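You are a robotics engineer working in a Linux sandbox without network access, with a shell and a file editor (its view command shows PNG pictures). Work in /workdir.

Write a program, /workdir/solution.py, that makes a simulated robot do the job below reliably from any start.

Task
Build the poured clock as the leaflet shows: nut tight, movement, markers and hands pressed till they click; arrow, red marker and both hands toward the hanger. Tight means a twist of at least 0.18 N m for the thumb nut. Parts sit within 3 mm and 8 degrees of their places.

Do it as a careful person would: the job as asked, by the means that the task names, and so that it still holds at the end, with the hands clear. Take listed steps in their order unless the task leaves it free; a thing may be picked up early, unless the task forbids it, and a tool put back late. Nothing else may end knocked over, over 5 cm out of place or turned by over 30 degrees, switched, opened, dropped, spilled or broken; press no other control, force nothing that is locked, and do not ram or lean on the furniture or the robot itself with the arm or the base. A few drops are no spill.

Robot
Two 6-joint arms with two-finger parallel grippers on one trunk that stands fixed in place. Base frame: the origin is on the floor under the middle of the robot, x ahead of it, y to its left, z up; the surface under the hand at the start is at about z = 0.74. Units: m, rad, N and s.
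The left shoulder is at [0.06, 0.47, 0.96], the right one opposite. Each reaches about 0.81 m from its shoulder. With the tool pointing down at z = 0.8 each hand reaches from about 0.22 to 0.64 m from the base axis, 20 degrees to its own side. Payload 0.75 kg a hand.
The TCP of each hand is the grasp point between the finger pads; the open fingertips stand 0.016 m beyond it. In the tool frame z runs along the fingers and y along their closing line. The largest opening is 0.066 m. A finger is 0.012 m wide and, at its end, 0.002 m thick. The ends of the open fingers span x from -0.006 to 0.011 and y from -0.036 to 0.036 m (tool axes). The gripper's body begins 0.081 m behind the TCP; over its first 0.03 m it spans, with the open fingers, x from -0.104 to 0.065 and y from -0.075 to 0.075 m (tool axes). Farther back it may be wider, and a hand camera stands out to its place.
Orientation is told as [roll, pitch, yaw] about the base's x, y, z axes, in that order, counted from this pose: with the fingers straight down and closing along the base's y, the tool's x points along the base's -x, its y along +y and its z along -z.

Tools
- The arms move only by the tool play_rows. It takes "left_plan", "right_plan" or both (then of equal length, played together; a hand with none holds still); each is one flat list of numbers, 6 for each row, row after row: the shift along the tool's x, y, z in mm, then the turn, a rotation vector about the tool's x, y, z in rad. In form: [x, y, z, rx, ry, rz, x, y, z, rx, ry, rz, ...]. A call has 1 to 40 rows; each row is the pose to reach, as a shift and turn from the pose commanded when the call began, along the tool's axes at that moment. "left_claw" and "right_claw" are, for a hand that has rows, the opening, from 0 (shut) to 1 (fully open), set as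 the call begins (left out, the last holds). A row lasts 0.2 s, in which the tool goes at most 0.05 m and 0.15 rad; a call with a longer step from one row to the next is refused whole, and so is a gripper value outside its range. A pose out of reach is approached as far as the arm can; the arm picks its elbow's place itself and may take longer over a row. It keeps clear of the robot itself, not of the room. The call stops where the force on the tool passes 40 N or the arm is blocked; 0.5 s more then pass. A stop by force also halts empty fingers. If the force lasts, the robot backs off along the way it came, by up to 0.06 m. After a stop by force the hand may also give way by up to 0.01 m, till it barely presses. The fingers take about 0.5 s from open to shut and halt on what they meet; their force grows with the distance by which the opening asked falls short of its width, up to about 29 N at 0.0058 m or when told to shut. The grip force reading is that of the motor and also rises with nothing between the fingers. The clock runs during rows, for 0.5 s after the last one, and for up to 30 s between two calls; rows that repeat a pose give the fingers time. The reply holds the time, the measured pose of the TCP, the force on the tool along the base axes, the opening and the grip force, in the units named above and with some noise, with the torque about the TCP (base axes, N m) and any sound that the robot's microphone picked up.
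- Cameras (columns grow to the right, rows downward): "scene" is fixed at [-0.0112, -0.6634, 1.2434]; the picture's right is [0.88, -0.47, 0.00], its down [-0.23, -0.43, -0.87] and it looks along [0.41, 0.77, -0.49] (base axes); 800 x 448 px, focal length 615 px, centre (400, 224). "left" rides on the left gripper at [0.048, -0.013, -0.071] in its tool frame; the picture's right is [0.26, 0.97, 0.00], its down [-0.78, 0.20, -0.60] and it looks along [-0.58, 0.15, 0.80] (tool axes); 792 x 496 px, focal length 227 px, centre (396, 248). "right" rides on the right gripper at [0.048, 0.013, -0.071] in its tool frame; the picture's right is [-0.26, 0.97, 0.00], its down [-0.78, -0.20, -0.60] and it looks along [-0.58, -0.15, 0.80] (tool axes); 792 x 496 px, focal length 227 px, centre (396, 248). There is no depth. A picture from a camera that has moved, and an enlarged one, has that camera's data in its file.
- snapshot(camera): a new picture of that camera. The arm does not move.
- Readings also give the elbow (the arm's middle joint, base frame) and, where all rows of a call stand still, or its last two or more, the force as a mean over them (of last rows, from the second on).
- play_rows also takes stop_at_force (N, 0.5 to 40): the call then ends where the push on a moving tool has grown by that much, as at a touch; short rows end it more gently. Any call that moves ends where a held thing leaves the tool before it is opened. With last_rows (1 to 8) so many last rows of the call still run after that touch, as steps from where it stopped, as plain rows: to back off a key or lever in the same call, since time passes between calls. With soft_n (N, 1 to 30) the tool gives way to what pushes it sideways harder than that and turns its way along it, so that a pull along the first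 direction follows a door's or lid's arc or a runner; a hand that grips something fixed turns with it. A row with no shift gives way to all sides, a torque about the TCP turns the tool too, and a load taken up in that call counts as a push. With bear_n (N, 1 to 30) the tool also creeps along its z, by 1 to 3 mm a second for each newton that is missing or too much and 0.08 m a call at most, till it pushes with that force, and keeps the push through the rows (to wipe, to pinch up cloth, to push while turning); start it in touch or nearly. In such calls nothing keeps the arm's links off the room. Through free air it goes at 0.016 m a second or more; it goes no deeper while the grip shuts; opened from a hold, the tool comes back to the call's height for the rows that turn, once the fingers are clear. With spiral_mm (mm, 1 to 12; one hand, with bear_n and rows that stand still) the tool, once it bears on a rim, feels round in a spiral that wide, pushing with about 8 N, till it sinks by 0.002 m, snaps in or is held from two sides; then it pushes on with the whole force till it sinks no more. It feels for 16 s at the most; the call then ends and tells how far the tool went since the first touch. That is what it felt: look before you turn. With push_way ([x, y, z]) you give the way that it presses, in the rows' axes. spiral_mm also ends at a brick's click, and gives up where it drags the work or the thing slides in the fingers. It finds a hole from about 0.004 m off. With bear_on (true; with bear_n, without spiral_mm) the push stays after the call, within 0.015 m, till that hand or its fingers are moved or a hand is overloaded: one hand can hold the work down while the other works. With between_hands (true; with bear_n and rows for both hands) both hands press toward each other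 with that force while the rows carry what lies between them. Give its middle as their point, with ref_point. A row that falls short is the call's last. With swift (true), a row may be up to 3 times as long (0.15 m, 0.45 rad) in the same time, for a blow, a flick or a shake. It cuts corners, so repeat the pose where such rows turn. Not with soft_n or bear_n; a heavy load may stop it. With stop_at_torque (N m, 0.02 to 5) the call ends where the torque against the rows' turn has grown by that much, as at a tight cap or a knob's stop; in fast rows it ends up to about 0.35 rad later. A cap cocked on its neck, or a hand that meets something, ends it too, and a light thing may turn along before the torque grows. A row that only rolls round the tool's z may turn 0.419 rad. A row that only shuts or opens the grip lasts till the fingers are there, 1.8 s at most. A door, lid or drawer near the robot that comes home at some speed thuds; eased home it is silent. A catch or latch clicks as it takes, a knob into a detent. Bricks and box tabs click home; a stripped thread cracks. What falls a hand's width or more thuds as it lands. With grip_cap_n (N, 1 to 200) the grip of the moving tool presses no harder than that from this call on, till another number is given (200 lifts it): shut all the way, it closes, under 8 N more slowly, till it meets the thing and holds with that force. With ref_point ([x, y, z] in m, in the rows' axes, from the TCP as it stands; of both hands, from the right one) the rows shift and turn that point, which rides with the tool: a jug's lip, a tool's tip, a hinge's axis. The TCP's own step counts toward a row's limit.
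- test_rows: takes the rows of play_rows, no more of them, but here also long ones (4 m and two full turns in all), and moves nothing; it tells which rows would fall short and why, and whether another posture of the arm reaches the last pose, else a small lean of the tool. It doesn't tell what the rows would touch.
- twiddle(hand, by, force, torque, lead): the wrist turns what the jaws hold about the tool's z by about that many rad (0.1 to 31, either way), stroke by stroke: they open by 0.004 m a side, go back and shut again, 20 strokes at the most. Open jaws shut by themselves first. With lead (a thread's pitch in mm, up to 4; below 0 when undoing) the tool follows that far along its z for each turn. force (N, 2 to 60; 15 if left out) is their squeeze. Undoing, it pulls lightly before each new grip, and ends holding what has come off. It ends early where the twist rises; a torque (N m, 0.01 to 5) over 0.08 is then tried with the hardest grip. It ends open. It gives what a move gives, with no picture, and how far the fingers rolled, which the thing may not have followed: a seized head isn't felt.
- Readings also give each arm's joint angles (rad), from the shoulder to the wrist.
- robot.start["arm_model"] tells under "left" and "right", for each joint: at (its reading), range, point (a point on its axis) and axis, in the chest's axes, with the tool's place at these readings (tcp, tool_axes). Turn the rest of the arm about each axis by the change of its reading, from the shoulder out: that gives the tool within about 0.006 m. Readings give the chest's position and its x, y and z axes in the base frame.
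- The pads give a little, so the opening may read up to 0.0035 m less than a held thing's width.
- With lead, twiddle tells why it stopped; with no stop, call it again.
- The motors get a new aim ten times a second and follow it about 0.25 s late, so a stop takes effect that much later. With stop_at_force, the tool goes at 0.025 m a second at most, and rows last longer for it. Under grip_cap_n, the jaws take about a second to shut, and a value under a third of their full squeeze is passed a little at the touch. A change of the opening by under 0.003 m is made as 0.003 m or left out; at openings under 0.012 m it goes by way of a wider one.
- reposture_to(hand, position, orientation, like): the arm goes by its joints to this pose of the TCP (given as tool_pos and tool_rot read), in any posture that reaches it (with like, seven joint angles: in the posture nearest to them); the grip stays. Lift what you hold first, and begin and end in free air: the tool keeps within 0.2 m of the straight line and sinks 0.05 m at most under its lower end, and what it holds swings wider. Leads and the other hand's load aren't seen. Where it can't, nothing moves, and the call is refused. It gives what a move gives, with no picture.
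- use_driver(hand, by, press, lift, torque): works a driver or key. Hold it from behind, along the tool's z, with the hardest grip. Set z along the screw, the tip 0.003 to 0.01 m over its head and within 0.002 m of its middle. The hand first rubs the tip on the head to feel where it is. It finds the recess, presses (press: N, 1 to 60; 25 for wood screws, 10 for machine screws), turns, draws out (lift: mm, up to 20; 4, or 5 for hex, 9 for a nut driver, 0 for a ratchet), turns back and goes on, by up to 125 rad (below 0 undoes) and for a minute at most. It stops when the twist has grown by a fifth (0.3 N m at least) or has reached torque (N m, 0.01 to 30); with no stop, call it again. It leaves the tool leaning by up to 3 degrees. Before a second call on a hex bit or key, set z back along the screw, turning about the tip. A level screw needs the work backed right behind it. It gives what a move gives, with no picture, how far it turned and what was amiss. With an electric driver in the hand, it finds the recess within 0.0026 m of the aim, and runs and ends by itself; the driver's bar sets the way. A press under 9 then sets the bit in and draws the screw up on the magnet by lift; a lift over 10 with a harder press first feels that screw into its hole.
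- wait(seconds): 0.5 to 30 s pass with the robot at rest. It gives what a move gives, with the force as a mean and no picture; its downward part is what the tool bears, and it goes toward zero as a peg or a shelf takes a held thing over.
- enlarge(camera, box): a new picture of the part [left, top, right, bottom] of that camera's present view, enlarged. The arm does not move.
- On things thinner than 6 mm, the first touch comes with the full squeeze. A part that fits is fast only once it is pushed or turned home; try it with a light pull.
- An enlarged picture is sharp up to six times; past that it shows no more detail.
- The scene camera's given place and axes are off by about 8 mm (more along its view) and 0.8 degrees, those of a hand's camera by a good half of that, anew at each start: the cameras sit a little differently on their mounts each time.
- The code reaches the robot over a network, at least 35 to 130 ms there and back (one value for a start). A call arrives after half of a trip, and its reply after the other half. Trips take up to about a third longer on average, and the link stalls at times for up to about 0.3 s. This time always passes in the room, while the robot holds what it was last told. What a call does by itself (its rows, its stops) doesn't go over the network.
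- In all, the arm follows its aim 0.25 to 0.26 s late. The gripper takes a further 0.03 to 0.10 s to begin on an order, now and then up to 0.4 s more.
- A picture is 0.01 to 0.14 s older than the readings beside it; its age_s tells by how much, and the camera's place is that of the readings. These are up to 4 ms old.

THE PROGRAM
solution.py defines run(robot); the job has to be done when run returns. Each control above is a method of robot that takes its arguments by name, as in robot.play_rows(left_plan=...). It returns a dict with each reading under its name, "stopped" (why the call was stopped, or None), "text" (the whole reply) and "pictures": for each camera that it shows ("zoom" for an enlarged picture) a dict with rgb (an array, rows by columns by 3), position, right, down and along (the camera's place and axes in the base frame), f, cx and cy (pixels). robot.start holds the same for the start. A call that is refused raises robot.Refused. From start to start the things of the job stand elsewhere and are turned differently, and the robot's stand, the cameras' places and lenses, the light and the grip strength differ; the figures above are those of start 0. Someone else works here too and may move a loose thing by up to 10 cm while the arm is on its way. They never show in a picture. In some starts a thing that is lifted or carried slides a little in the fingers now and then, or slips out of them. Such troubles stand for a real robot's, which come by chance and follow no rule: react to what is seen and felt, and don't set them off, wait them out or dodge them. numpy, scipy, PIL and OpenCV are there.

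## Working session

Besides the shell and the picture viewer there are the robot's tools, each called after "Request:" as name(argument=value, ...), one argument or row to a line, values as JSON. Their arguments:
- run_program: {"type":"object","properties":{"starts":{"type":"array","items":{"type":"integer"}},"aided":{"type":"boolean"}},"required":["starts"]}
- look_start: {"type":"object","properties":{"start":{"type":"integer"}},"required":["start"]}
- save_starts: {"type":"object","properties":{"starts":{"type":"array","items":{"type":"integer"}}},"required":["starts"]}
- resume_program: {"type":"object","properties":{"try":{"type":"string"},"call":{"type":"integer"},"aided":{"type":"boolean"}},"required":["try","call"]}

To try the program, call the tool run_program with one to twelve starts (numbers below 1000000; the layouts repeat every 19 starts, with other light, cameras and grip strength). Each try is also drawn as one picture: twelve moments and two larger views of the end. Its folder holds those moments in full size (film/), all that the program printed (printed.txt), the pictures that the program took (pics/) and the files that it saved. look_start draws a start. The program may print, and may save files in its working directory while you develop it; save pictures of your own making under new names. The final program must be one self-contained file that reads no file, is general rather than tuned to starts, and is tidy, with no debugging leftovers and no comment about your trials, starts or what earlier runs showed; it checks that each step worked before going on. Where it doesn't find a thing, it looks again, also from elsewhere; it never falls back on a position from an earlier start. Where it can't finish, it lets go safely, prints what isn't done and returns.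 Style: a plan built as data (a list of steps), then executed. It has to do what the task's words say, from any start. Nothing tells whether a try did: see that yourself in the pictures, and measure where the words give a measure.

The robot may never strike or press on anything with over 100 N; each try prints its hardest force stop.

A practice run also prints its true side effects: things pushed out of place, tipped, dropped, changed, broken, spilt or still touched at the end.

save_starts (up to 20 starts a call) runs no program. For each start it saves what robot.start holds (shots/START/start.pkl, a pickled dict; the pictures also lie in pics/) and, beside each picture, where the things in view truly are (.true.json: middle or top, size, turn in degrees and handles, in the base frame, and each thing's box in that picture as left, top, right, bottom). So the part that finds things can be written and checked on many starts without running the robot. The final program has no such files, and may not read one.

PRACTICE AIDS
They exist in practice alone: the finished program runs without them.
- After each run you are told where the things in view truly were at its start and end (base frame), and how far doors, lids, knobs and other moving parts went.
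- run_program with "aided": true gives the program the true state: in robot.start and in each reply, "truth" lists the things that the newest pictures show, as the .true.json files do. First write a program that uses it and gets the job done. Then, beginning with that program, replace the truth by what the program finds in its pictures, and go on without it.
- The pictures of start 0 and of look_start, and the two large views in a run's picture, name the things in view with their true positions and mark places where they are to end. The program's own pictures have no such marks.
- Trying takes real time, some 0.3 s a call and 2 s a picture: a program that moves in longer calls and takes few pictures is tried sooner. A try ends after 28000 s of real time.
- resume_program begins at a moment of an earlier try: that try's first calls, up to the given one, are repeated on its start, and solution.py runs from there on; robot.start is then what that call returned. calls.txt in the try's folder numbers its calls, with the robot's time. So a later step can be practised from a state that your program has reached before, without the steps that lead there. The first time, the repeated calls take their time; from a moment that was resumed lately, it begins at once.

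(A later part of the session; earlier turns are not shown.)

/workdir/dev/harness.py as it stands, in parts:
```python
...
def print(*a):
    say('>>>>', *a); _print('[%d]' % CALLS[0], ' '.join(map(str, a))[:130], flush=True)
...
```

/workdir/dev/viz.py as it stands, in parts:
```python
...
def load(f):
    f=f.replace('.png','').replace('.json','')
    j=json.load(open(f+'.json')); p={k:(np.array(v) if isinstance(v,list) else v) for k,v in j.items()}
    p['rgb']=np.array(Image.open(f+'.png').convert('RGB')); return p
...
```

Request:
run_program(
  starts=[19,21,23,24,26,27,31,32],
  aided=true,
)

```text
start 19: the program ran to its end; ended at 625 s after 510 calls; force stops 0; side effects: none; picture: runs/031_start19/film.png
truly, at the start (base frame, m): clock case middle [0.391, 0.11, 0.753], turned -78.0 degrees; poured dial middle [0.447, 0.381, 0.792], turned -81.0 degrees; rubber washer middle [0.442, -0.126, 0.754], turned 89.0 degrees; clock movement middle [0.291, 0.356, 0.771], turned -81.0 degrees; thumb nut middle [0.496, -0.149, 0.748], turned -31.0 degrees; twelve marker middle [0.285, -0.224, 0.75], turned 89.0 degrees; hour marker middle [0.334, -0.277, 0.75], turned 89.0 degrees; hour marker middle [0.287, -0.12, 0.75], turned 89.0 degrees; quarter marker middle [0.336, -0.173, 0.75], turned 89.0 degrees; hour marker middle [0.385, -0.226, 0.75], turned 89.0 degrees; hour marker middle [0.284, -0.276, 0.75], turned 89.0 degrees; quarter marker middle [0.387, -0.122, 0.75], turned 89.0 degrees; hour marker middle [0.286, -0.172, 0.75], turned 89.0 degrees; hour marker middle [0.335, -0.225, 0.75], turned 89.0 degrees; quarter marker middle [0.384, -0.278, 0.75], turned 89.0 degrees; hour marker middle [0.337, -0.121, 0.75], turned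 89.0 degrees
truly, at the end (base frame, m): clock case middle [0.352, 0.037, 0.753], turned -70.0 degrees; poured dial middle [0.331, 0.029, 0.769], turned -70.0 degrees; rubber washer middle [0.33, 0.03, 0.774], turned 165.0 degrees; clock movement middle [0.326, 0.028, 0.775], turned -70.0 degrees; thumb nut middle [0.33, 0.03, 0.78], turned -67.0 degrees; twelve marker middle [0.404, 0.055, 0.778], turned 84.0 degrees; hour marker middle [0.39, -0.022, 0.778], turned 89.0 degrees; hour marker middle [0.271, 0.079, 0.778], turned 89.0 degrees; quarter marker middle [0.257, 0.003, 0.778], turned 88.0 degrees; hour marker middle [0.28, -0.031, 0.778], turned 68.0 degrees; hour marker middle [0.317, -0.048, 0.778], turned 90.0 degrees; quarter marker middle [0.304, 0.102, 0.778], turned 97.0 degrees; hour marker middle [0.381, 0.088, 0.778], turned 87.0 degrees; hour marker middle [0.407, 0.015, 0.778], turned 89.0 degrees; quarter marker middle [0.357, -0.045, 0.778], turned 90.0 degrees; hour marker middle [0.345, 0.106, 0.778], turned 89.0 degrees
[44] press the movement into the case: the movement is no longer where it was
[106] lay the dial on the case: stopped in row 11 (left hand): the held thing left the tool; the commanded pose is now the measured one
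[509] The clock is built.
[510] end; sim 625 real 1297 s

start 21: the program ran to its end; ended at 366 s after 264 calls; force stops 0; side effects: none; picture: runs/031_start21/film.png
truly, at the start (base frame, m): clock case middle [0.499, 0.133, 0.753], turned -158.0 degrees; poured dial middle [0.479, 0.463, 0.792], turned -93.0 degrees; rubber washer middle [0.502, -0.084, 0.754], turned 90.0 degrees; clock movement middle [0.321, 0.473, 0.771], turned -93.0 degrees; thumb nut middle [0.59, -0.119, 0.748], turned 136.0 degrees; twelve marker middle [0.347, -0.186, 0.75], turned 90.0 degrees; hour marker middle [0.398, -0.238, 0.75], turned 90.0 degrees; hour marker middle [0.347, -0.082, 0.75], turned 90.0 degrees; quarter marker middle [0.397, -0.134, 0.75], turned 90.0 degrees; hour marker middle [0.447, -0.185, 0.75], turned 90.0 degrees; hour marker middle [0.348, -0.238, 0.75], turned 90.0 degrees; quarter marker middle [0.447, -0.081, 0.75], turned 90.0 degrees; hour marker middle [0.347, -0.134, 0.75], turned 90.0 degrees; hour marker middle [0.397, -0.186, 0.75], turned 90.0 degrees; quarter marker middle [0.448, -0.237, 0.75], turned 90.0 degrees; hour marker middle [0.397, -0.082, 0.75], turned 90.0 degrees
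truly, at the end (base frame, m): clock case middle [0.362, 0.079, 0.753], turned -66.0 degrees; poured dial middle [0.341, 0.07, 0.77], turned -66.0 degrees; rubber washer middle [0.341, 0.07, 0.774], turned 78.0 degrees; clock movement middle [0.336, 0.068, 0.775], turned -66.0 degrees; thumb nut middle [0.341, 0.07, 0.78], turned 141.0 degrees; twelve marker middle [0.348, -0.186, 0.75], turned 90.0 degrees; hour marker middle [0.398, -0.237, 0.75], turned 90.0 degrees; hour marker middle [0.347, -0.082, 0.75], turned 90.0 degrees; quarter marker middle [0.397, -0.133, 0.75], turned 90.0 degrees; hour marker middle [0.448, -0.185, 0.75], turned 90.0 degrees; hour marker middle [0.348, -0.238, 0.75], turned 90.0 degrees; quarter marker middle [0.447, -0.081, 0.75], turned 90.0 degrees; hour marker middle [0.347, -0.134, 0.75], turned 90.0 degrees; hour marker middle [0.398, -0.185, 0.75], turned 90.0 degrees; quarter marker middle [0.448, -0.237, 0.75], turned 90.0 degrees; hour marker middle [0.397, -0.081, 0.75], turned 90.0 degrees
[218] press on the red marker: the fingers meet something on their way down
[231] press on the red marker: the fingers meet something on their way down
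[242] press on the red marker: the fingers meet something on their way down
[260] press on the red marker: the fingers meet something on their way down
[263] Not done: press on the red marker; press on the brass marker at 9; press on the brass marker at 6; press on the brass marker at 3;
[264] end; sim 366 real 693 s

start 23: the program ran to its end; ended at 155 s after 130 calls; force stops 0; side effects: none; picture: runs/031_start23/film.png
truly, at the start (base frame, m): clock case middle [0.438, 0.118, 0.753], turned -166.0 degrees; poured dial middle [0.454, 0.416, 0.792], turned -98.0 degrees; rubber washer middle [0.437, -0.068, 0.754], turned 93.0 degrees; clock movement middle [0.298, 0.437, 0.771], turned -98.0 degrees; thumb nut middle [0.577, -0.1, 0.744], turned 131.0 degrees; twelve marker middle [0.287, -0.177, 0.75], turned 93.0 degrees; hour marker middle [0.34, -0.226, 0.75], turned 93.0 degrees; hour marker middle [0.282, -0.073, 0.75], turned 93.0 degrees; quarter marker middle [0.335, -0.123, 0.75], turned 93.0 degrees; hour marker middle [0.387, -0.172, 0.75], turned 93.0 degrees; hour marker middle [0.29, -0.229, 0.75], turned 93.0 degrees; quarter marker middle [0.382, -0.068, 0.75], turned 93.0 degrees; hour marker middle [0.285, -0.125, 0.75], turned 93.0 degrees; hour marker middle [0.337, -0.174, 0.75], turned 93.0 degrees; quarter marker middle [0.39, -0.224, 0.75], turned 93.0 degrees; hour marker middle [0.332, -0.071, 0.75], turned 93.0 degrees
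truly, at the end (base frame, m): clock case middle [0.361, 0.087, 0.753], turned -67.0 degrees; poured dial middle [0.415, 0.286, 0.768], turned -95.0 degrees; rubber washer middle [0.437, -0.068, 0.754], turned 93.0 degrees; clock movement middle [0.334, 0.076, 0.775], turned -67.0 degrees; thumb nut middle [0.577, -0.1, 0.744], turned 131.0 degrees; twelve marker middle [0.287, -0.177, 0.75], turned 93.0 degrees; hour marker middle [0.34, -0.226, 0.75], turned 93.0 degrees; hour marker middle [0.282, -0.073, 0.75], turned 93.0 degrees; quarter marker middle [0.335, -0.123, 0.75], turned 93.0 degrees; hour marker middle [0.387, -0.172, 0.75], turned 93.0 degrees; hour marker middle [0.29, -0.229, 0.75], turned 93.0 degrees; quarter marker middle [0.382, -0.068, 0.75], turned 93.0 degrees; hour marker middle [0.285, -0.125, 0.75], turned 93.0 degrees; hour marker middle [0.337, -0.174, 0.75], turned 93.0 degrees; quarter marker middle [0.39, -0.224, 0.75], turned 93.0 degrees; hour marker middle [0.332, -0.071, 0.75], turned 93.0 degrees
[77] lay the dial on the case: stopped in row 6 (left hand): the held thing left the tool; the commanded pose is now the measured one
[94] lay the dial on the case: stopped in row 3 (left hand): the held thing left the tool; the commanded pose is now the measured one
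[115] lay the dial on the case: the fingers missed what they were to take
[127] lay the dial on the case: the fingers meet something on their way down
[129] Not done: lay the dial on the case; bring the arms into line; slip on the washer; slip on the thumb nut; tighten the thumb nut; pr
[130] end; sim 155 real 251 s

start 24: the program ran to its end; ended at 605 s after 464 calls; force stops 0; side effects: none; picture: runs/031_start24/film.png
truly, at the start (base frame, m): clock case middle [0.384, 0.145, 0.753], turned -54.0 degrees; poured dial middle [0.44, 0.417, 0.792], turned -94.0 degrees; rubber washer middle [0.447, -0.09, 0.754], turned 90.0 degrees; clock movement middle [0.283, 0.427, 0.771], turned -94.0 degrees; thumb nut middle [0.636, -0.156, 0.744], turned -94.0 degrees; twelve marker middle [0.292, -0.191, 0.75], turned 90.0 degrees; hour marker middle [0.342, -0.243, 0.75], turned 90.0 degrees; hour marker middle [0.292, -0.087, 0.75], turned 90.0 degrees; quarter marker middle [0.342, -0.139, 0.75], turned 90.0 degrees; hour marker middle [0.392, -0.191, 0.75], turned 90.0 degrees; hour marker middle [0.292, -0.243, 0.75], turned 90.0 degrees; quarter marker middle [0.392, -0.087, 0.75], turned 90.0 degrees; hour marker middle [0.292, -0.139, 0.75], turned 90.0 degrees; hour marker middle [0.342, -0.191, 0.75], turned 90.0 degrees; quarter marker middle [0.392, -0.243, 0.75], turned 90.0 degrees; hour marker middle [0.342, -0.087, 0.75], turned 90.0 degrees
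truly, at the end (base frame, m): clock case middle [0.331, 0.071, 0.753], turned -69.0 degrees; poured dial middle [0.31, 0.063, 0.77], turned -69.0 degrees; rubber washer middle [0.309, 0.064, 0.774], turned 123.0 degrees; clock movement middle [0.305, 0.062, 0.775], turned -69.0 degrees; thumb nut middle [0.31, 0.064, 0.78], turned -31.0 degrees; twelve marker middle [0.383, 0.091, 0.778], turned 91.0 degrees; hour marker middle [0.297, -0.014, 0.778], turned 92.0 degrees; hour marker middle [0.322, 0.14, 0.778], turned 142.0 degrees; hour marker middle [0.26, 0.003, 0.778], turned 64.0 degrees; hour marker middle [0.37, 0.014, 0.778], turned 90.0 degrees; quarter marker middle [0.282, 0.136, 0.778], turned 101.0 degrees; hour marker middle [0.359, 0.124, 0.778], turned 130.0 degrees; hour marker middle [0.387, 0.051, 0.778], turned 89.0 degrees; quarter marker middle [0.337, -0.01, 0.778], turned 93.0 degrees; hour marker middle [0.249, 0.113, 0.778], turned 80.0 degrees; hour hand middle [0.328, 0.07, 0.791], turned -71.0 degrees
[121] slip on the thumb nut: stopped in row 8 (right hand): the held thing left the tool; the commanded pose is now the measured one
[463] The clock is built.
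[464] end; sim 605 real 1176 s

start 26: the program ran to its end; ended at 146 s after 118 calls; force stops 0; side effects: none; picture: runs/031_start26/film.png
truly, at the start (base frame, m): clock case middle [0.4, 0.126, 0.753], turned -55.0 degrees; poured dial middle [0.457, 0.434, 0.792], turned -77.0 degrees; rubber washer middle [0.447, -0.09, 0.754], turned 90.0 degrees; clock movement middle [0.303, 0.397, 0.771], turned -77.0 degrees; thumb nut middle [0.572, -0.064, 0.744], turned -118.0 degrees; twelve marker middle [0.292, -0.191, 0.75], turned 90.0 degrees; hour marker middle [0.342, -0.243, 0.75], turned 90.0 degrees; hour marker middle [0.292, -0.087, 0.75], turned 90.0 degrees; quarter marker middle [0.342, -0.139, 0.75], turned 90.0 degrees; hour marker middle [0.392, -0.191, 0.75], turned 90.0 degrees; hour marker middle [0.292, -0.243, 0.75], turned 90.0 degrees; quarter marker middle [0.392, -0.087, 0.75], turned 90.0 degrees; hour marker middle [0.292, -0.139, 0.75], turned 90.0 degrees; hour marker middle [0.342, -0.191, 0.75], turned 90.0 degrees; quarter marker middle [0.392, -0.243, 0.75], turned 90.0 degrees; hour marker middle [0.342, -0.087, 0.75], turned 90.0 degrees
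truly, at the end (base frame, m): clock case middle [0.33, 0.079, 0.753], turned -70.0 degrees; poured dial middle [0.295, 0.124, 0.782], turned -68.0 degrees; rubber washer middle [0.447, -0.09, 0.754], turned 90.0 degrees; clock movement middle [0.303, 0.069, 0.775], turned -70.0 degrees; thumb nut middle [0.572, -0.064, 0.744], turned -118.0 degrees; twelve marker middle [0.292, -0.191, 0.75], turned 90.0 degrees; hour marker middle [0.342, -0.243, 0.75], turned 90.0 degrees; hour marker middle [0.292, -0.087, 0.75], turned 90.0 degrees; quarter marker middle [0.342, -0.139, 0.75], turned 90.0 degrees; hour marker middle [0.392, -0.191, 0.75], turned 90.0 degrees; hour marker middle [0.292, -0.243, 0.75], turned 90.0 degrees; quarter marker middle [0.392, -0.087, 0.75], turned 90.0 degrees; hour marker middle [0.292, -0.139, 0.75], turned 90.0 degrees; hour marker middle [0.342, -0.191, 0.75], turned 90.0 degrees; quarter marker middle [0.392, -0.243, 0.75], turned 90.0 degrees; hour marker middle [0.342, -0.087, 0.75], turned 90.0 degrees
[84] lay the dial on the case: stopped in row 5 (left hand): the held thing left the tool; the commanded pose is now the measured one
[95] lay the dial on the case: the fingers meet something on their way down
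[105] lay the dial on the case: the fingers meet something on their way down
[115] lay the dial on the case: the fingers meet something on their way down
[117] Not done: lay the dial on the case; bring the arms into line; slip on the washer; slip on the thumb nut; tighten the thumb nut; pr
[118] end; sim 146 real 236 s

start 27: the program ran to its end; ended at 811 s after 628 calls; force stops 0; side effects: none; picture: runs/031_start27/film.png
truly, at the start (base frame, m): clock case middle [0.464, 0.209, 0.753], turned -33.0 degrees; poured dial middle [0.442, 0.489, 0.792], turned -99.0 degrees; rubber washer middle [0.444, 0.005, 0.754], turned 87.0 degrees; clock movement middle [0.285, 0.514, 0.771], turned -99.0 degrees; thumb nut middle [0.625, -0.067, 0.744], turned -152.0 degrees; twelve marker middle [0.284, -0.088, 0.75], turned 87.0 degrees; hour marker middle [0.331, -0.142, 0.75], turned 87.0 degrees; hour marker middle [0.289, 0.016, 0.75], turned 87.0 degrees; quarter marker middle [0.336, -0.039, 0.75], turned 87.0 degrees; hour marker middle [0.383, -0.093, 0.75], turned 87.0 degrees; hour marker middle [0.281, -0.14, 0.75], turned 87.0 degrees; quarter marker middle [0.389, 0.011, 0.75], turned 87.0 degrees; hour marker middle [0.286, -0.036, 0.75], turned 87.0 degrees; hour marker middle [0.334, -0.091, 0.75], turned 87.0 degrees; quarter marker middle [0.381, -0.145, 0.75], turned 87.0 degrees; hour marker middle [0.339, 0.013, 0.75], turned 87.0 degrees
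truly, at the end (base frame, m): clock case middle [0.352, 0.183, 0.753], turned -71.0 degrees; poured dial middle [0.33, 0.176, 0.771], turned -70.0 degrees; rubber washer middle [0.329, 0.175, 0.775], turned 87.0 degrees; clock movement middle [0.325, 0.174, 0.776], turned -70.0 degrees; thumb nut middle [0.33, 0.175, 0.782], turned -179.0 degrees; twelve marker middle [0.404, 0.202, 0.779], turned 106.0 degrees; hour marker middle [0.407, 0.162, 0.779], turned 113.0 degrees; hour marker middle [0.271, 0.226, 0.779], turned 143.0 degrees; quarter marker middle [0.257, 0.149, 0.779], turned 83.0 degrees; hour marker middle [0.474, 0.078, 0.746], turned -6.0 degrees; hour marker middle [0.28, 0.116, 0.779], turned 112.0 degrees; quarter marker middle [0.304, 0.249, 0.779], turned 133.0 degrees; hour marker middle [0.381, 0.235, 0.779], turned 85.0 degrees; hour marker middle [0.39, 0.125, 0.779], turned 74.0 degrees; quarter marker middle [0.357, 0.102, 0.779], turned 84.0 degrees; hour marker middle [0.344, 0.252, 0.779], turned 115.0 degrees
[29] set the case ready: stopped in row 5 (left hand): the held thing left the tool; the commanded pose is now the measured one
[385] press on the white marker at 1: the white marker does not sit right in the fingers
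[404] press on the white marker at 1: the white marker does not sit right in the fingers
[478] press on the white marker at 2: the white marker does not click home
[502] press on the white marker at 2: the white marker does not sit right in the fingers
[523] press on the white marker at 2: the white marker does not sit right in the fingers
[607] press on the white marker at 4: no white marker is to be found
[623] press on the white marker at 4: the right arm cannot look there
[625] press on the white marker at 4: the right arm cannot look there
[627] press on the white marker at 4: the right arm cannot look there
[627] Not done: press on the white marker at 4; press on the hour hand; press on the minute hand
[628] end; sim 811 real 1521 s

start 31: the program ran to its end; ended at 652 s after 501 calls; force stops 0; side effects: none; picture: runs/031_start31/film.png
truly, at the start (base frame, m): clock case middle [0.343, 0.195, 0.753], turned 71.0 degrees; poured dial middle [0.447, 0.474, 0.792], turned -100.0 degrees; rubber washer middle [0.439, -0.027, 0.754], turned 96.0 degrees; clock movement middle [0.291, 0.5, 0.771], turned -100.0 degrees; thumb nut middle [0.531, -0.196, 0.748], turned -109.0 degrees; twelve marker middle [0.296, -0.145, 0.75], turned 96.0 degrees; hour marker middle [0.351, -0.191, 0.75], turned 96.0 degrees; hour marker middle [0.284, -0.041, 0.75], turned 96.0 degrees; quarter marker middle [0.34, -0.087, 0.75], turned 96.0 degrees; hour marker middle [0.395, -0.134, 0.75], turned 96.0 degrees; hour marker middle [0.302, -0.196, 0.75], turned 96.0 degrees; quarter marker middle [0.384, -0.03, 0.75], turned 96.0 degrees; hour marker middle [0.29, -0.093, 0.75], turned 96.0 degrees; hour marker middle [0.345, -0.139, 0.75],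 turned 96.0 degrees; quarter marker middle [0.401, -0.185, 0.75], turned 96.0 degrees; hour marker middle [0.334, -0.036, 0.75], turned 96.0 degrees
truly, at the end (base frame, m): clock case middle [0.344, 0.13, 0.753], turned -60.0 degrees; poured dial middle [0.323, 0.118, 0.77], turned -59.0 degrees; rubber washer middle [0.323, 0.119, 0.774], turned 102.0 degrees; clock movement middle [0.319, 0.116, 0.775], turned -59.0 degrees; thumb nut middle [0.323, 0.119, 0.78], turned -123.0 degrees; twelve marker middle [0.391, 0.158, 0.778], turned 125.0 degrees; hour marker middle [0.392, 0.08, 0.778], turned 98.0 degrees; hour marker middle [0.255, 0.157, 0.778], turned 85.0 degrees; quarter marker middle [0.256, 0.079, 0.778], turned 96.0 degrees; hour marker middle [0.285, 0.05, 0.778], turned 78.0 degrees; hour marker middle [0.324, 0.04, 0.778], turned 75.0 degrees; quarter marker middle [0.284, 0.185, 0.778], turned 177.0 degrees; hour marker middle [0.245, 0.117, 0.778], turned 69.0 degrees; hour marker middle [0.401, 0.119, 0.778], turned 109.0 degrees; quarter marker middle [0.363, 0.051, 0.778], turned 97.0 degrees; hour marker middle [0.323, 0.196, 0.778], turned 146.0 degrees
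[500] The clock is built.
[501] end; sim 652 real 1387 s

start 32: the program ran to its end; ended at 649 s after 532 calls; force stops 0; side effects: none; picture: runs/031_start32/film.png
truly, at the start (base frame, m): clock case middle [0.377, -0.021, 0.753], turned -107.0 degrees; poured dial middle [0.467, 0.319, 0.792], turned -84.0 degrees; rubber washer middle [0.436, -0.195, 0.754], turned 92.0 degrees; clock movement middle [0.309, 0.304, 0.771], turned -84.0 degrees; twelve marker middle [0.286, -0.303, 0.75], turned 92.0 degrees; hour marker middle [0.338, -0.353, 0.75], turned 92.0 degrees; hour marker middle [0.281, -0.199, 0.75], turned 92.0 degrees; quarter marker middle [0.333, -0.249, 0.75], turned 92.0 degrees; hour marker middle [0.386, -0.298, 0.75], turned 92.0 degrees; hour marker middle [0.288, -0.355, 0.75], turned 92.0 degrees; quarter marker middle [0.381, -0.195, 0.75], turned 92.0 degrees; hour marker middle [0.283, -0.251, 0.75], turned 92.0 degrees; hour marker middle [0.336, -0.301, 0.75], turned 92.0 degrees; quarter marker middle [0.388, -0.35, 0.75], turned 92.0 degrees; hour marker middle [0.331, -0.197, 0.75], turned 92.0 degrees; hour marker middle [0.383, -0.247, 0.75], turned 92.0 degrees
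truly, at the end (base frame, m): clock case middle [0.344, -0.012, 0.753], turned -61.0 degrees; poured dial middle [0.323, -0.023, 0.769], turned -61.0 degrees; rubber washer middle [0.324, -0.023, 0.774], turned 97.0 degrees; clock movement middle [0.319, -0.025, 0.775], turned -61.0 degrees; thumb nut middle [0.324, -0.023, 0.78], turned 26.0 degrees; twelve marker middle [0.392, 0.014, 0.778], turned 94.0 degrees; hour marker middle [0.39, -0.064, 0.778], turned 92.0 degrees; hour marker middle [0.257, 0.017, 0.778], turned 90.0 degrees; quarter marker middle [0.255, -0.061, 0.778], turned 102.0 degrees; hour marker middle [0.283, -0.09, 0.778], turned 92.0 degrees; hour marker middle [0.322, -0.101, 0.778], turned 90.0 degrees; quarter marker middle [0.286, 0.045, 0.778], turned 94.0 degrees; hour marker middle [0.245, -0.022, 0.778], turned 92.0 degrees; hour marker middle [0.401, -0.025, 0.778], turned 92.0 degrees; quarter marker middle [0.361, -0.092, 0.778], turned 93.0 degrees; hour marker middle [0.325, 0.055, 0.778], turned 88.0 degrees
[318] press on the white marker at 11: the white marker is no longer where it was
[531] The clock is built.
[532] end; sim 649 real 1267 s
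```

View /workdir/runs/031_start19/film.png

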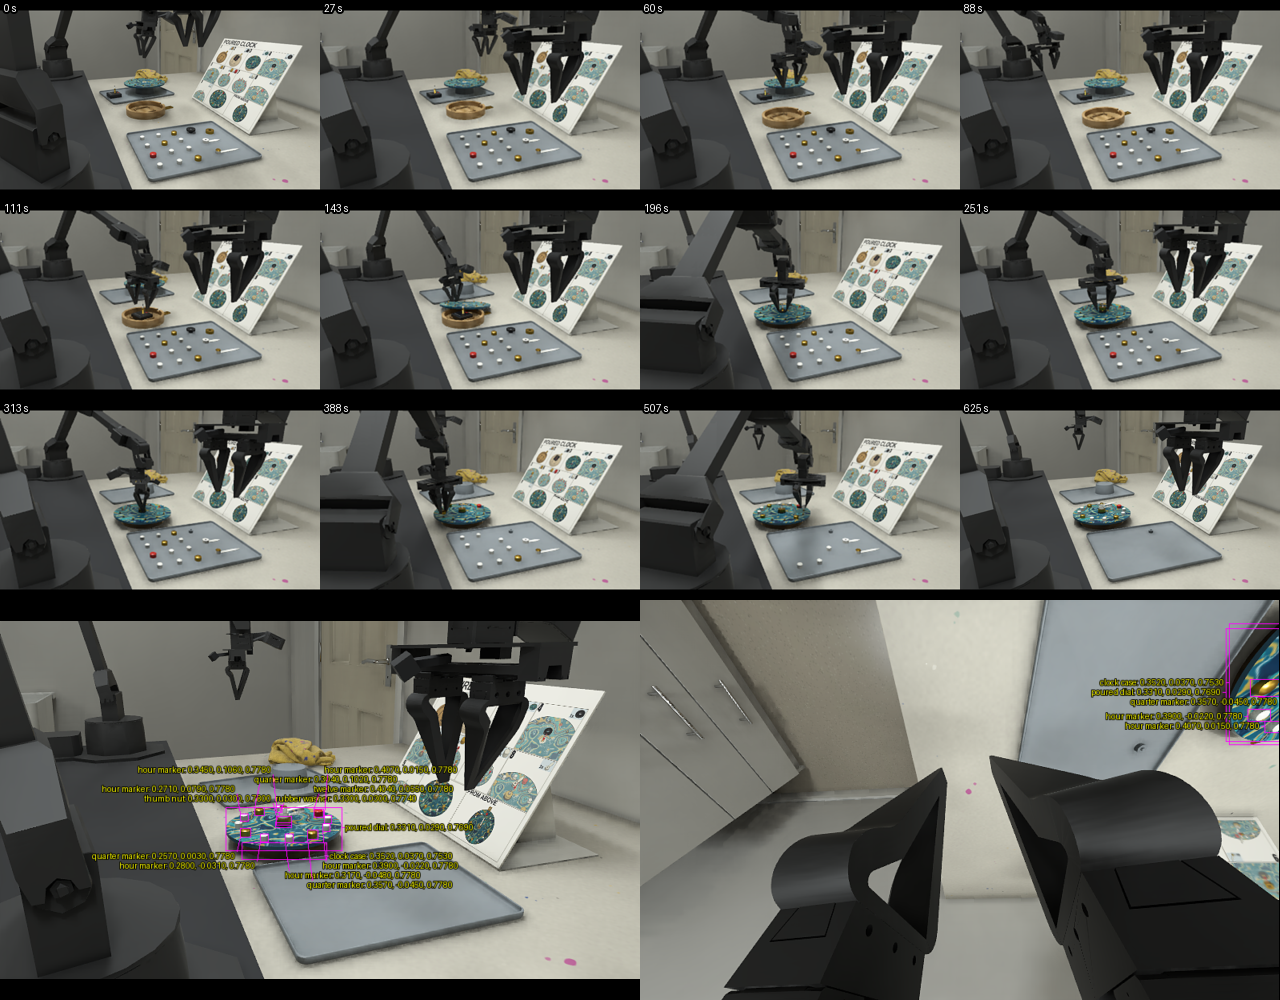

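```bash
cd /workdir; python3 - <<'E'
import pickle,numpy as np,glob
for d in sorted(glob.glob('runs/031_*')):
    L=pickle.load(open(d+'/log.pkl','rb'))
    for i,l in enumerate(L):
        st=l[3].get('stopped')
        if st and 'left the tool' in st:
            side='left' if 'left hand' in st else 'right'
            print(d,l[0],st[:30])
            prev=[x for x in L[:i] if side+'_tool_pos' in x[3]][-3:]
            for x in prev+[l]:
                r=x[3]; print('   ',x[0],x[1],len(x[2].get(side+'_plan',[]))//6,r['clock'],r[side+'_tool_pos'],r[side+'_force'],r[side+'_width'],r[side+'_gripper_force'],r.get('heard'))
E
```

```text
runs/031_start19 106 stopped in row 11 (left hand):
    102 play_rows 1 121.8 [0.4322, 0.4738, 0.8056] [1.8, -0.4, -0.4] 0.0398 0.1 None
    103 play_rows 1 122.8 [0.4328, 0.474, 0.8057] [3.9, 0.5, -0.2] 0.025 33.1 None
    104 play_rows 3 124.0 [0.433, 0.4736, 0.84] [-0.9, -0.5, -6.8] 0.025 32.9 None
    106 play_rows 14 127.6 [0.3279, 0.1836, 0.8369] [0.2, -1.3, -0.8] 0.0 25.4 None
runs/031_start23 77 stopped in row 6 (left hand): 
    73 play_rows 1 94.1 [0.4653, 0.5075, 0.8062] [-2.0, -0.9, -0.4] 0.0399 0.1 None
    74 play_rows 1 95.1 [0.4655, 0.5077, 0.8063] [-0.9, -0.1, 0.1] 0.0246 31.3 None
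    75 play_rows 3 96.3 [0.4661, 0.5089, 0.8416] [-0.4, -1.0, -7.0] 0.0246 30.7 None
    77 play_rows 14 99.0 [0.3919, 0.3555, 0.8416] [-0.3, -0.2, -0.4] 0.0 24.2 None
runs/031_start23 94 stopped in row 3 (left hand): 
    91 play_rows 1 113.8 [0.4193, 0.4073, 0.8108] [-3.5, 0.6, 1.1] 0.0399 0.0 None
    92 play_rows 1 114.6 [0.4195, 0.4074, 0.8108] [0.7, 0.3, -1.7] 0.0399 0.0 None
    93 play_rows 1 115.6 [0.4194, 0.4072, 0.8109] [-1.0, 1.1, 0.2] 0.0249 31.2 None
    94 play_rows 3 117.4 [0.4224, 0.4142, 0.826] [2.5, -0.3, 0.2] 0.0 23.6 None
runs/031_start24 121 stopped in row 8 (right hand):
    118 play_rows 2 160.4 [0.631, -0.157, 0.7661] [-11.0, -5.5, 2.6] 0.0366 0.1 None
    119 play_rows 1 161.2 [0.6314, -0.1565, 0.7661] [-0.1, -0.2, -0.9] 0.0366 0.0 None
    120 play_rows 1 162.2 [0.6315, -0.1566, 0.7662] [1.0, 0.8, -0.5] 0.0229 32.5 None
    121 play_rows 13 164.8 [0.4641, -0.0413, 0.8346] [-3.5, -4.2, 1.0] 0.0 25.6 None
runs/031_start26 84 stopped in row 5 (left hand): 
    80 play_rows 4 98.3 [0.2825, 0.1626, 0.8291] [0.6, 1.0, -6.7] 0.0242 33.4 None
    82 play_rows 1 99.3 [0.2829, 0.1604, 0.8248] [-2.5, 2.1, 0.4] 0.0242 33.3 None
    83 play_rows 1 100.1 [0.2844, 0.1606, 0.8244] [-1.0, 0.7, -1.9] 0.0242 32.9 None
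    84 play_rows 16 102.0 [0.2837, 0.161, 0.8093] [-1.8, 1.5, 0.5] 0.0 26.0 None
runs/031_start27 29 stopped in row 5 (left hand): 
    26 play_rows 3 36.5 [0.4569, 0.26, 0.7676] [1.2, -0.2, 2.3] 0.035 0.1 None
    27 play_rows 1 37.2 [0.4565, 0.2603, 0.767] [-0.3, 0.2, -1.6] 0.035 0.1 None
    28 play_rows 1 38.2 [0.4569, 0.2602, 0.767] [2.9, -1.6, 0.3] 0.0087 32.9 None
    29 play_rows 16 40.2 [0.4045, 0.2739, 0.7832] [-1.8, 0.1, -1.3] 0.0 26.1 None
```

```bash
cd /workdir/runs && for s in 23 26 19; do echo "== $s"; awk '/STEP 4/,/STEP 5/' 031_start$s/log.txt | cut -c1-170 | grep -v '!!' | head -32; done
```

```text
== 23
[64 83s] ==== STEP 4 lay the dial on the case
[68 90s]     dial [448.1 407.6 794.7] h-8.5 t0.1 | [-0.2 -0.1  0.2] mm [ 0.1 -0.  -0. ] deg n316
[70 91s]     dial [448.4 407.6 794.7] h-8.5 t0.1 | [ 0.3 -0.   0. ] mm [ 0. -0. -0.] deg n290
[71 92s]    located [448.4 407.6 794.7] h-8.5 t0.1 moved [ 0.1 -0.2  0.2] | true poured dial [0.454, 0.416] h-8 t0 z[0.784, 0.801]
[74 95s]    take [-1.9 -0.2  0.7] mm [ 0.1  0.  -0.2] deg F[-0.9, -0.1, 0.1] w24.6
[76 96s]     dial [448.2 407.9 831.9] h-8.9 t1.1 | [-0.  -0.7  1.9] mm [-1.3  0.3  0. ] deg n272
[77 99s] >>>> lay the dial on the case: stopped in row 6 (left hand): the held thing left the tool; the commanded pose is now the measured one
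[80 102s]    recovered
[82 104s]     dial [408.2 310.2 774.7] h-4.2 t17.5 | [-40.1 -97.6 -57.2] mm [16.5 -6.   5.2] deg n316
[82 104s]    checked dial False [ 80.9 239.7   2. ] mm [ 17.6  -1.4 -25.4] deg [([0.416, 0.319, 0.773], -92.0, 17, [0.729, 0.818], [0.2, 0.2, 0.017])] [([0.361, 0.087, 0.
[86 110s]     dial [408.5 310.3 775.1] h-4.3 t17.5 | [0.4 0.1 0.4] mm [-0.  -0.1 -0. ] deg n309
[88 111s]     dial [408.6 310.5 774.8] h-4.2 t17.6 | [ 0.1  0.1 -0.3] mm [0.  0.  0.1] deg n278
[88 111s]    located [408.6 310.5 774.8] h-4.2 t17.6 moved [0.4 0.2 0.1] | true poured dial [0.416, 0.319] h-2 t17 z[0.729, 0.818]
[93 116s]    take [-0.9 -0.  -0.9] mm [ 0.5 -0.  -0.3] deg F[-1.0, 1.1, 0.2] w24.9
[94 117s] >>>> lay the dial on the case: stopped in row 3 (left hand): the held thing left the tool; the commanded pose is now the measured one
[97 120s]    recovered
[99 122s]     dial [407.  288.8 771.7] h-6.6 t15.4 | [ -1.6 -21.7  -3. ] mm [14.8 -4.3 -2. ] deg n426
[99 122s]    checked dial False [ 79.9 218.5  -0.8] mm [ 15.6  -0.8 -28.1] deg [([0.416, 0.298, 0.77], -95.0, 16, [0.73, 0.809], [0.2, 0.2, 0.017])] [([0.361, 0.087, 0.75
[103 128s]     dial [407.7 289.3 771.4] h-6.6 t15.6 | [ 0.7  0.5 -0.4] mm [ 0.2 -0.2 -0.1] deg n303
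[105 129s]     dial [407.6 289.3 771.8] h-6.7 t15.6 | [-0.1 -0.   0.4] mm [-0.1  0.  -0. ] deg n281
[105 129s]    located [407.6 289.3 771.8] h-6.7 t15.6 moved [0.6 0.5 0.1] | true poured dial [0.416, 0.298] h-5 t16 z[0.73, 0.809]
[115 138s]    take [0.8 1.  2.7] mm [-0.8  0.3  0.2] deg F[1.5, -0.3, -1.0] w38.1
[115 138s] >>>> lay the dial on the case: the fingers missed what they were to take
[117 140s]    recovered
[119 142s]     dial [406.  276.3 770.3] h-6.3 t14.4 | [ -1.7 -13.   -1.5] mm [13.8 -4.3  0.7] deg n419
[119 142s]    checked dial False [ 78.7 206.   -2.1] mm [ 14.6  -0.7 -27.8] deg [([0.415, 0.286, 0.768], -95.0, 15, [0.73, 0.806], [0.2, 0.2, 0.017])] [([0.361, 0.087, 0.
[123 148s]     dial [406.9 277.3 770. ] h-6.4 t14.6 | [ 0.9  1.  -0.4] mm [ 0.1 -0.1 -0. ] deg n303
[125 149s]     dial [406.7 277.2 770.7] h-6.4 t14.5 | [-0.2 -0.1  0.7] mm [-0.   0.  -0.1] deg n283
[125 149s]    located [406.7 277.2 770.7] h-6.4 t14.5 moved [0.7 0.9 0.3] | true poured dial [0.415, 0.286] h-5 t15 z[0.73, 0.806]
[127 151s]    take [ 0.5 -0.3  4.9] mm [-0.7  0.1  0.2] deg F[-7.4, 1.3, 17.4] w39.3
[127 151s] >>>> lay the dial on the case: the fingers meet something on their way down
[129 153s]    recovered
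== 26
[62 74s] ==== STEP 4 lay the dial on the case
[66 82s]     dial [462.9 446.9 793.8] h14.6 t0.0 | [-0.5  0.4 -0.7] mm [-0.  0. -0.] deg n294
[68 83s]     dial [463.  446.7 794. ] h14.7 t0.1 | [ 0.1 -0.2  0.2] mm [-0.  -0.   0.1] deg n261
[68 83s]    located [463.  446.7 794. ] h14.7 t0.1 moved [-0.4  0.3 -0.5] | true poured dial [0.457, 0.434] h13 t0 z[0.784, 0.801]
[71 86s]    take [-0.8 -0.4  0.2] mm [0.1 0.1 0.1] deg F[1.6, 0.4, 0.1] w25.0
[73 87s]     dial [464.7 448.8 828.3] h14.8 t0.5 | [ 0.2 -0.2 -0.2] mm [ 0.1 -0.1  0. ] deg n230
[75 91s]     dial [321.2  76.9 823.3] h20.4 t0.4 | [-0.2 -0.   0.1] mm [-0.1  0.2 -0.1] deg n244
[79 97s]     dial [322.6  77.9 786.7] h20.8 t4.3 | [0.1 0.3 6. ] mm [-4.4 -1.5  0.1] deg n217
[81 98s]     dial [322.6  78.3 813.6] h20.7 t0.2 | [-0. -0. -0.] mm [ 0.  0. -0.] deg n230
[84 102s] >>>> lay the dial on the case: stopped in row 5 (left hand): the held thing left the tool; the commanded pose is now the measured one
[87 105s]    recovered
[89 108s]     dial [301.3 144.4 782.5] h20.6 t21.8 | [-21.4  66.1 -31. ] mm [-21.5  -3.9   0.6] deg n325
[89 108s]    checked dial False [-22.9  67.9   9. ] mm [-21.5  -3.9   0.4] deg [([0.287, 0.136, 0.779], -69.0, 22, [0.728, 0.83], [0.2, 0.2, 0.017])] [([0.33, 0.079, 0.75
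[91 112s]     dial [300.4 143.8 782.5] h20.5 t21.8 | [-0.9 -0.6 -0. ] mm [ 0.1  0.  -0.1] deg n263
[93 113s]     dial [299.7 143.2 782.8] h20.3 t21.7 | [-0.7 -0.6  0.4] mm [-0.   0.1 -0.1] deg n173
[93 113s]    located [299.7 143.2 782.8] h20.3 t21.7 moved [-1.5 -1.2  0.3] | true poured dial [0.287, 0.136] h21 t22 z[0.728, 0.83]
[95 115s]    take [ 1.1 -1.8  3.1] mm [-0.3 -0.2 -0.3] deg F[-8.9, 11.0, 19.9] w39.8
[95 115s] >>>> lay the dial on the case: the fingers meet something on their way down
[97 118s]    recovered
[99 121s]     dial [303.9 140.3 783.4] h20.9 t22.5 | [ 4.2 -2.9  0.5] mm [-22.1  -3.9   1.4] deg n466
[99 121s]    checked dial False [-20.2  63.9   9.9] mm [-22.1  -4.    0.7] deg [([0.29, 0.132, 0.78], -69.0, 22, [0.728, 0.832], [0.2, 0.2, 0.017])] [([0.33, 0.079, 0.753
[101 125s]     dial [303.3 139.8 783.4] h20.7 t22.3 | [-0.6 -0.5  0. ] mm [ 0.1  0.  -0.2] deg n255
[103 126s]     dial [302.8 139.7 783.8] h20.6 t22.3 | [-0.6 -0.1  0.4] mm [-0.   0.  -0.1] deg n169
[103 126s]    located [302.8 139.7 783.8] h20.6 t22.3 moved [-1.1 -0.6  0.4] | true poured dial [0.29, 0.132] h21 t22 z[0.728, 0.832]
[105 128s]    take [ 1.  -2.   3.6] mm [-0.1 -0.3  0.2] deg F[-5.5, 7.5, 16.3] w40.1
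[105 128s] >>>> lay the dial on the case: the fingers meet something on their way down
[107 131s]    recovered
[109 134s]     dial [306.5 136.6 784.6] h21.0 t23.1 | [ 3.7 -3.1  0.8] mm [-22.7  -4.1   1.2] deg n473
[109 134s]    checked dial False [-17.7  60.2  11. ] mm [-22.7  -4.2   0.9] deg [([0.292, 0.128, 0.781], -68.0, 23, [0.728, 0.835], [0.2, 0.2, 0.017])] [([0.33, 0.079, 0.
[111 138s]     dial [305.7 135.7 784.8] h20.8 t23.0 | [-0.7 -0.9  0.2] mm [ 0.1  0.  -0.2] deg n262
[113 139s]     dial [305.7 135.4 785.1] h20.8 t23.1 | [-0.1 -0.3  0.3] mm [-0.1 -0.  -0. ] deg n159
[113 139s]    located [305.7 135.4 785.1] h20.8 t23.1 moved [-0.8 -1.2  0.5] | true poured dial [0.292, 0.128] h22 t23 z[0.728, 0.835]
== 19
[94 111s] ==== STEP 4 lay the dial on the case
[98 119s]     dial [438.  373.2 795.5] h8.5 t0.2 | [ 0.6 -1.3  1. ] mm [-0.  -0.2 -0.1] deg n347
[100 120s]     dial [438.1 373.4 795.4] h8.5 t0.2 | [ 0.1  0.2 -0.1] mm [0.1 0.  0. ] deg n319
[100 120s]    located [438.1 373.4 795.4] h8.5 t0.2 moved [ 0.7 -1.1  0.9] | true poured dial [0.447, 0.381] h9 t0 z[0.784, 0.801]
[103 123s]    take [ 0.4 -1.1 -0.5] mm [-0.2 -0.1 -0.1] deg F[3.9, 0.5, -0.2] w25.0
[105 124s]     dial [437.9 371.5 830.1] h8.1 t0.3 | [ 0.7 -1.1  0.2] mm [-0.  -0.1  0. ] deg n313
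[106 128s] >>>> lay the dial on the case: stopped in row 11 (left hand): the held thing left the tool; the commanded pose is now the measured one
[109 130s]    recovered
[111 133s]     dial None
[115 136s]     dial [360.5 127.6 763.3] h13.6 t11.0 | [-0.2  8.3 -8.7] mm [-9.3  5.9  6. ] deg n519
[115 136s]    checked dial False [39.7 99.4 -6.5] mm [-9.8  5.1 -4.2] deg [([0.375, 0.134, 0.763], -75.0, 11, [0.727, 0.799], [0.2, 0.2, 0.017])] [([0.358, 0.041, 0.753],
[117 140s]     dial [362.5 129.1 763.6] h13.8 t10.9 | [2.1 1.5 0.3] mm [-0.  -0.2  0.2] deg n351
[119 141s]     dial [362.6 129.5 764.2] h13.8 t10.9 | [0.1 0.4 0.6] mm [0. 0. 0.] deg n315
[119 141s]    located [362.6 129.5 764.2] h13.8 t10.9 moved [2.2 1.8 0.9] | true poured dial [0.375, 0.134] h15 t11 z[0.727, 0.799]
[122 144s]    take [ 0.6 -0.4  0.8] mm [0.2 0.3 0.2] deg F[-1.0, 0.7, 0.7] w23.8
[124 146s]     dial [362.1 129.6 820.3] h13.9 t0.2 | [-0.5 -1.  -0.1] mm [-0.4 -0.1  0.2] deg n297
[126 148s]     dial [319.4  29.6 818.1] h18.2 t0.6 | [-0.  0. -0.] mm [-0.  0.  0.] deg n296
[129 153s]     dial [321.9  30.  778. ] h18.8 t0.8 | [0.4 0.1 0.2] mm [ 0.1 -0.7  0.3] deg n284
[131 154s]     dial [320.8  30.3 772.1] h18.9 t1.6 | [0.2 0.1 3. ] mm [-1.8 -0.7  0.1] deg n266
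[135 160s]     dial [319.8  28.  770.1] h18.9 t0.4 | [-1.  -2.2 -2. ] mm [ 0.3  0.2 -0. ] deg n447
[135 160s]    checked dial True [-0.2 -0.1  0.2] mm [ 0.3  0.2 -0.2] deg [([0.335, 0.034, 0.77], -70.0, 0, [0.761, 0.778], [0.2, 0.2, 0.017])] [([0.357, 0.042, 0.753], -7
[135 160s] ==== STEP 5 bring the arms into line
```

```bash
cd /workdir && python3 - <<'E'
import pickle,numpy as np,glob,json,cv2
for s,rng in ((26,(62,90)),):
    L=pickle.load(open(f'runs/031_start{s}/log.pkl','rb'))
    k=0
    for l in L:
        if l[1] in('snapshot','enlarge'): k+=1
        if rng[0]<=l[0]<=rng[1]:
            r=l[3]
            if 'left_tool_pos' in r: print(l[0],l[1],len(l[2].get('left_plan',[]))//6,r['left_tool_pos'],r['left_force'],r['left_width'])
            else: print(l[0],'pic',k,[(x['name'][6:12],x['centre'],x['tilt']) for x in r.get('truth',[]) if x['name'] in('poured dial','clock case','clock movement')])
E
ls runs/031_start26/pics | head -70 | grep png | tr '\n' ' '
```

```text
62 play_rows 2 [0.3097, 0.072, 0.8139] [0.3, 0.5, -4.0] 0.066
63 play_rows 15 [0.3301, 0.0722, 0.9011] [-1.4, 1.6, -3.7] 0.066
64 pic 19 [('case', [0.331, 0.077, 0.753], 0), (' dial', [0.457, 0.434, 0.792], 0), ('moveme', [0.304, 0.067, 0.775], 0)]
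65 play_rows 17 [0.4423, 0.5252, 0.8609] [-0.7, -0.7, 3.5] 0.0398
66 pic 20 [('case', [0.331, 0.077, 0.753], 0), (' dial', [0.457, 0.434, 0.792], 0), ('moveme', [0.304, 0.067, 0.775], 0)]
67 play_rows 1 [0.4449, 0.5221, 0.8284] [0.6, 0.2, 3.1] 0.0398
68 pic 21 [('case', [0.331, 0.077, 0.753], 0), (' dial', [0.457, 0.434, 0.792], 0), ('moveme', [0.304, 0.067, 0.775], 0)]
69 play_rows 2 [0.4447, 0.5249, 0.8133] [1.2, 0.2, 3.1] 0.0398
70 play_rows 1 [0.4443, 0.5248, 0.8123] [0.7, 1.3, -1.6] 0.0398
71 play_rows 1 [0.4444, 0.5248, 0.8124] [1.6, 0.4, 0.1] 0.025
72 play_rows 3 [0.4455, 0.5262, 0.8477] [-0.9, -0.1, -6.5] 0.025
73 pic 22 [('case', [0.331, 0.077, 0.753], 0), (' dial', [0.458, 0.436, 0.827], 0), ('moveme', [0.304, 0.067, 0.775], 0)]
74 play_rows 15 [0.2821, 0.1622, 0.8378] [-3.6, 4.7, -0.3] 0.025
75 pic 23 [('case', [0.331, 0.077, 0.753], 0), (' dial', [0.306, 0.069, 0.819], 1), ('moveme', [0.304, 0.067, 0.775], 0)]
76 play_rows 1 [0.2851, 0.1617, 0.8267] [-0.9, -0.1, 0.5] 0.025
77 play_rows 1 [0.2851, 0.1601, 0.8266] [0.2, -2.2, -1.0] 0.025
78 play_rows 17 [0.2841, 0.1637, 0.7951] [3.6, -6.7, -5.9] 0.0242
79 pic 24 [('case', [0.33, 0.077, 0.753], 0), (' dial', [0.308, 0.07, 0.783], 4), ('moveme', [0.303, 0.068, 0.775], 0)]
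80 play_rows 4 [0.2825, 0.1626, 0.8291] [0.6, 1.0, -6.7] 0.0242
81 pic 25 [('case', [0.33, 0.079, 0.753], 0), (' dial', [0.308, 0.071, 0.809], 0), ('moveme', [0.303, 0.07, 0.775], 0)]
82 play_rows 1 [0.2829, 0.1604, 0.8248] [-2.5, 2.1, 0.4] 0.0242
83 play_rows 1 [0.2844, 0.1606, 0.8244] [-1.0, 0.7, -1.9] 0.0242
84 play_rows 16 [0.2837, 0.161, 0.8093] [-1.8, 1.5, 0.5] 0.0
85 reposture_to 0 [0.2834, 0.1612, 0.8093] [-0.6, -0.1, -0.1] 0.0
86 play_rows 1 [0.2832, 0.1601, 0.8095] [-0.1, -0.7, 0.8] 0.03
87 play_rows 3 [0.2837, 0.1586, 0.862] [-0.1, 0.1, -5.2] 0.03
88 play_rows 13 [0.3453, 0.0832, 0.9673] [-6.0, 6.8, -1.8] 0.03
89 pic 26 [('case', [0.33, 0.079, 0.753], 0), (' dial', [0.287, 0.136, 0.779], 22), ('moveme', [0.303, 0.07, 0.775], 0)]
90 play_rows 15 [0.2644, 0.2258, 0.8145] [-0.4, -1.2, 2.8] 0.0401
000_left.png 000_right.png 000_scene.png 006_left.png 008_zoom.png 010_left.png 013_left.png 016_left.png 018_zoom.png 021_left.png 023_zoom.png 025_left.png 028_left.png 030_left.png 042_zoom.png 043_left.png 045_left.png 047_zoom.png 050_zoom.png 052_zoom.png 059_left.png 076_zoom.png 078_left.png 081_left.png 086_left.png 089_left.png 094_left.png 096_left.png 106_zoom.png 108_left.png 110_left.png 118_zoom.png 120_left.png 122_left.png 129_zoom.png 
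```

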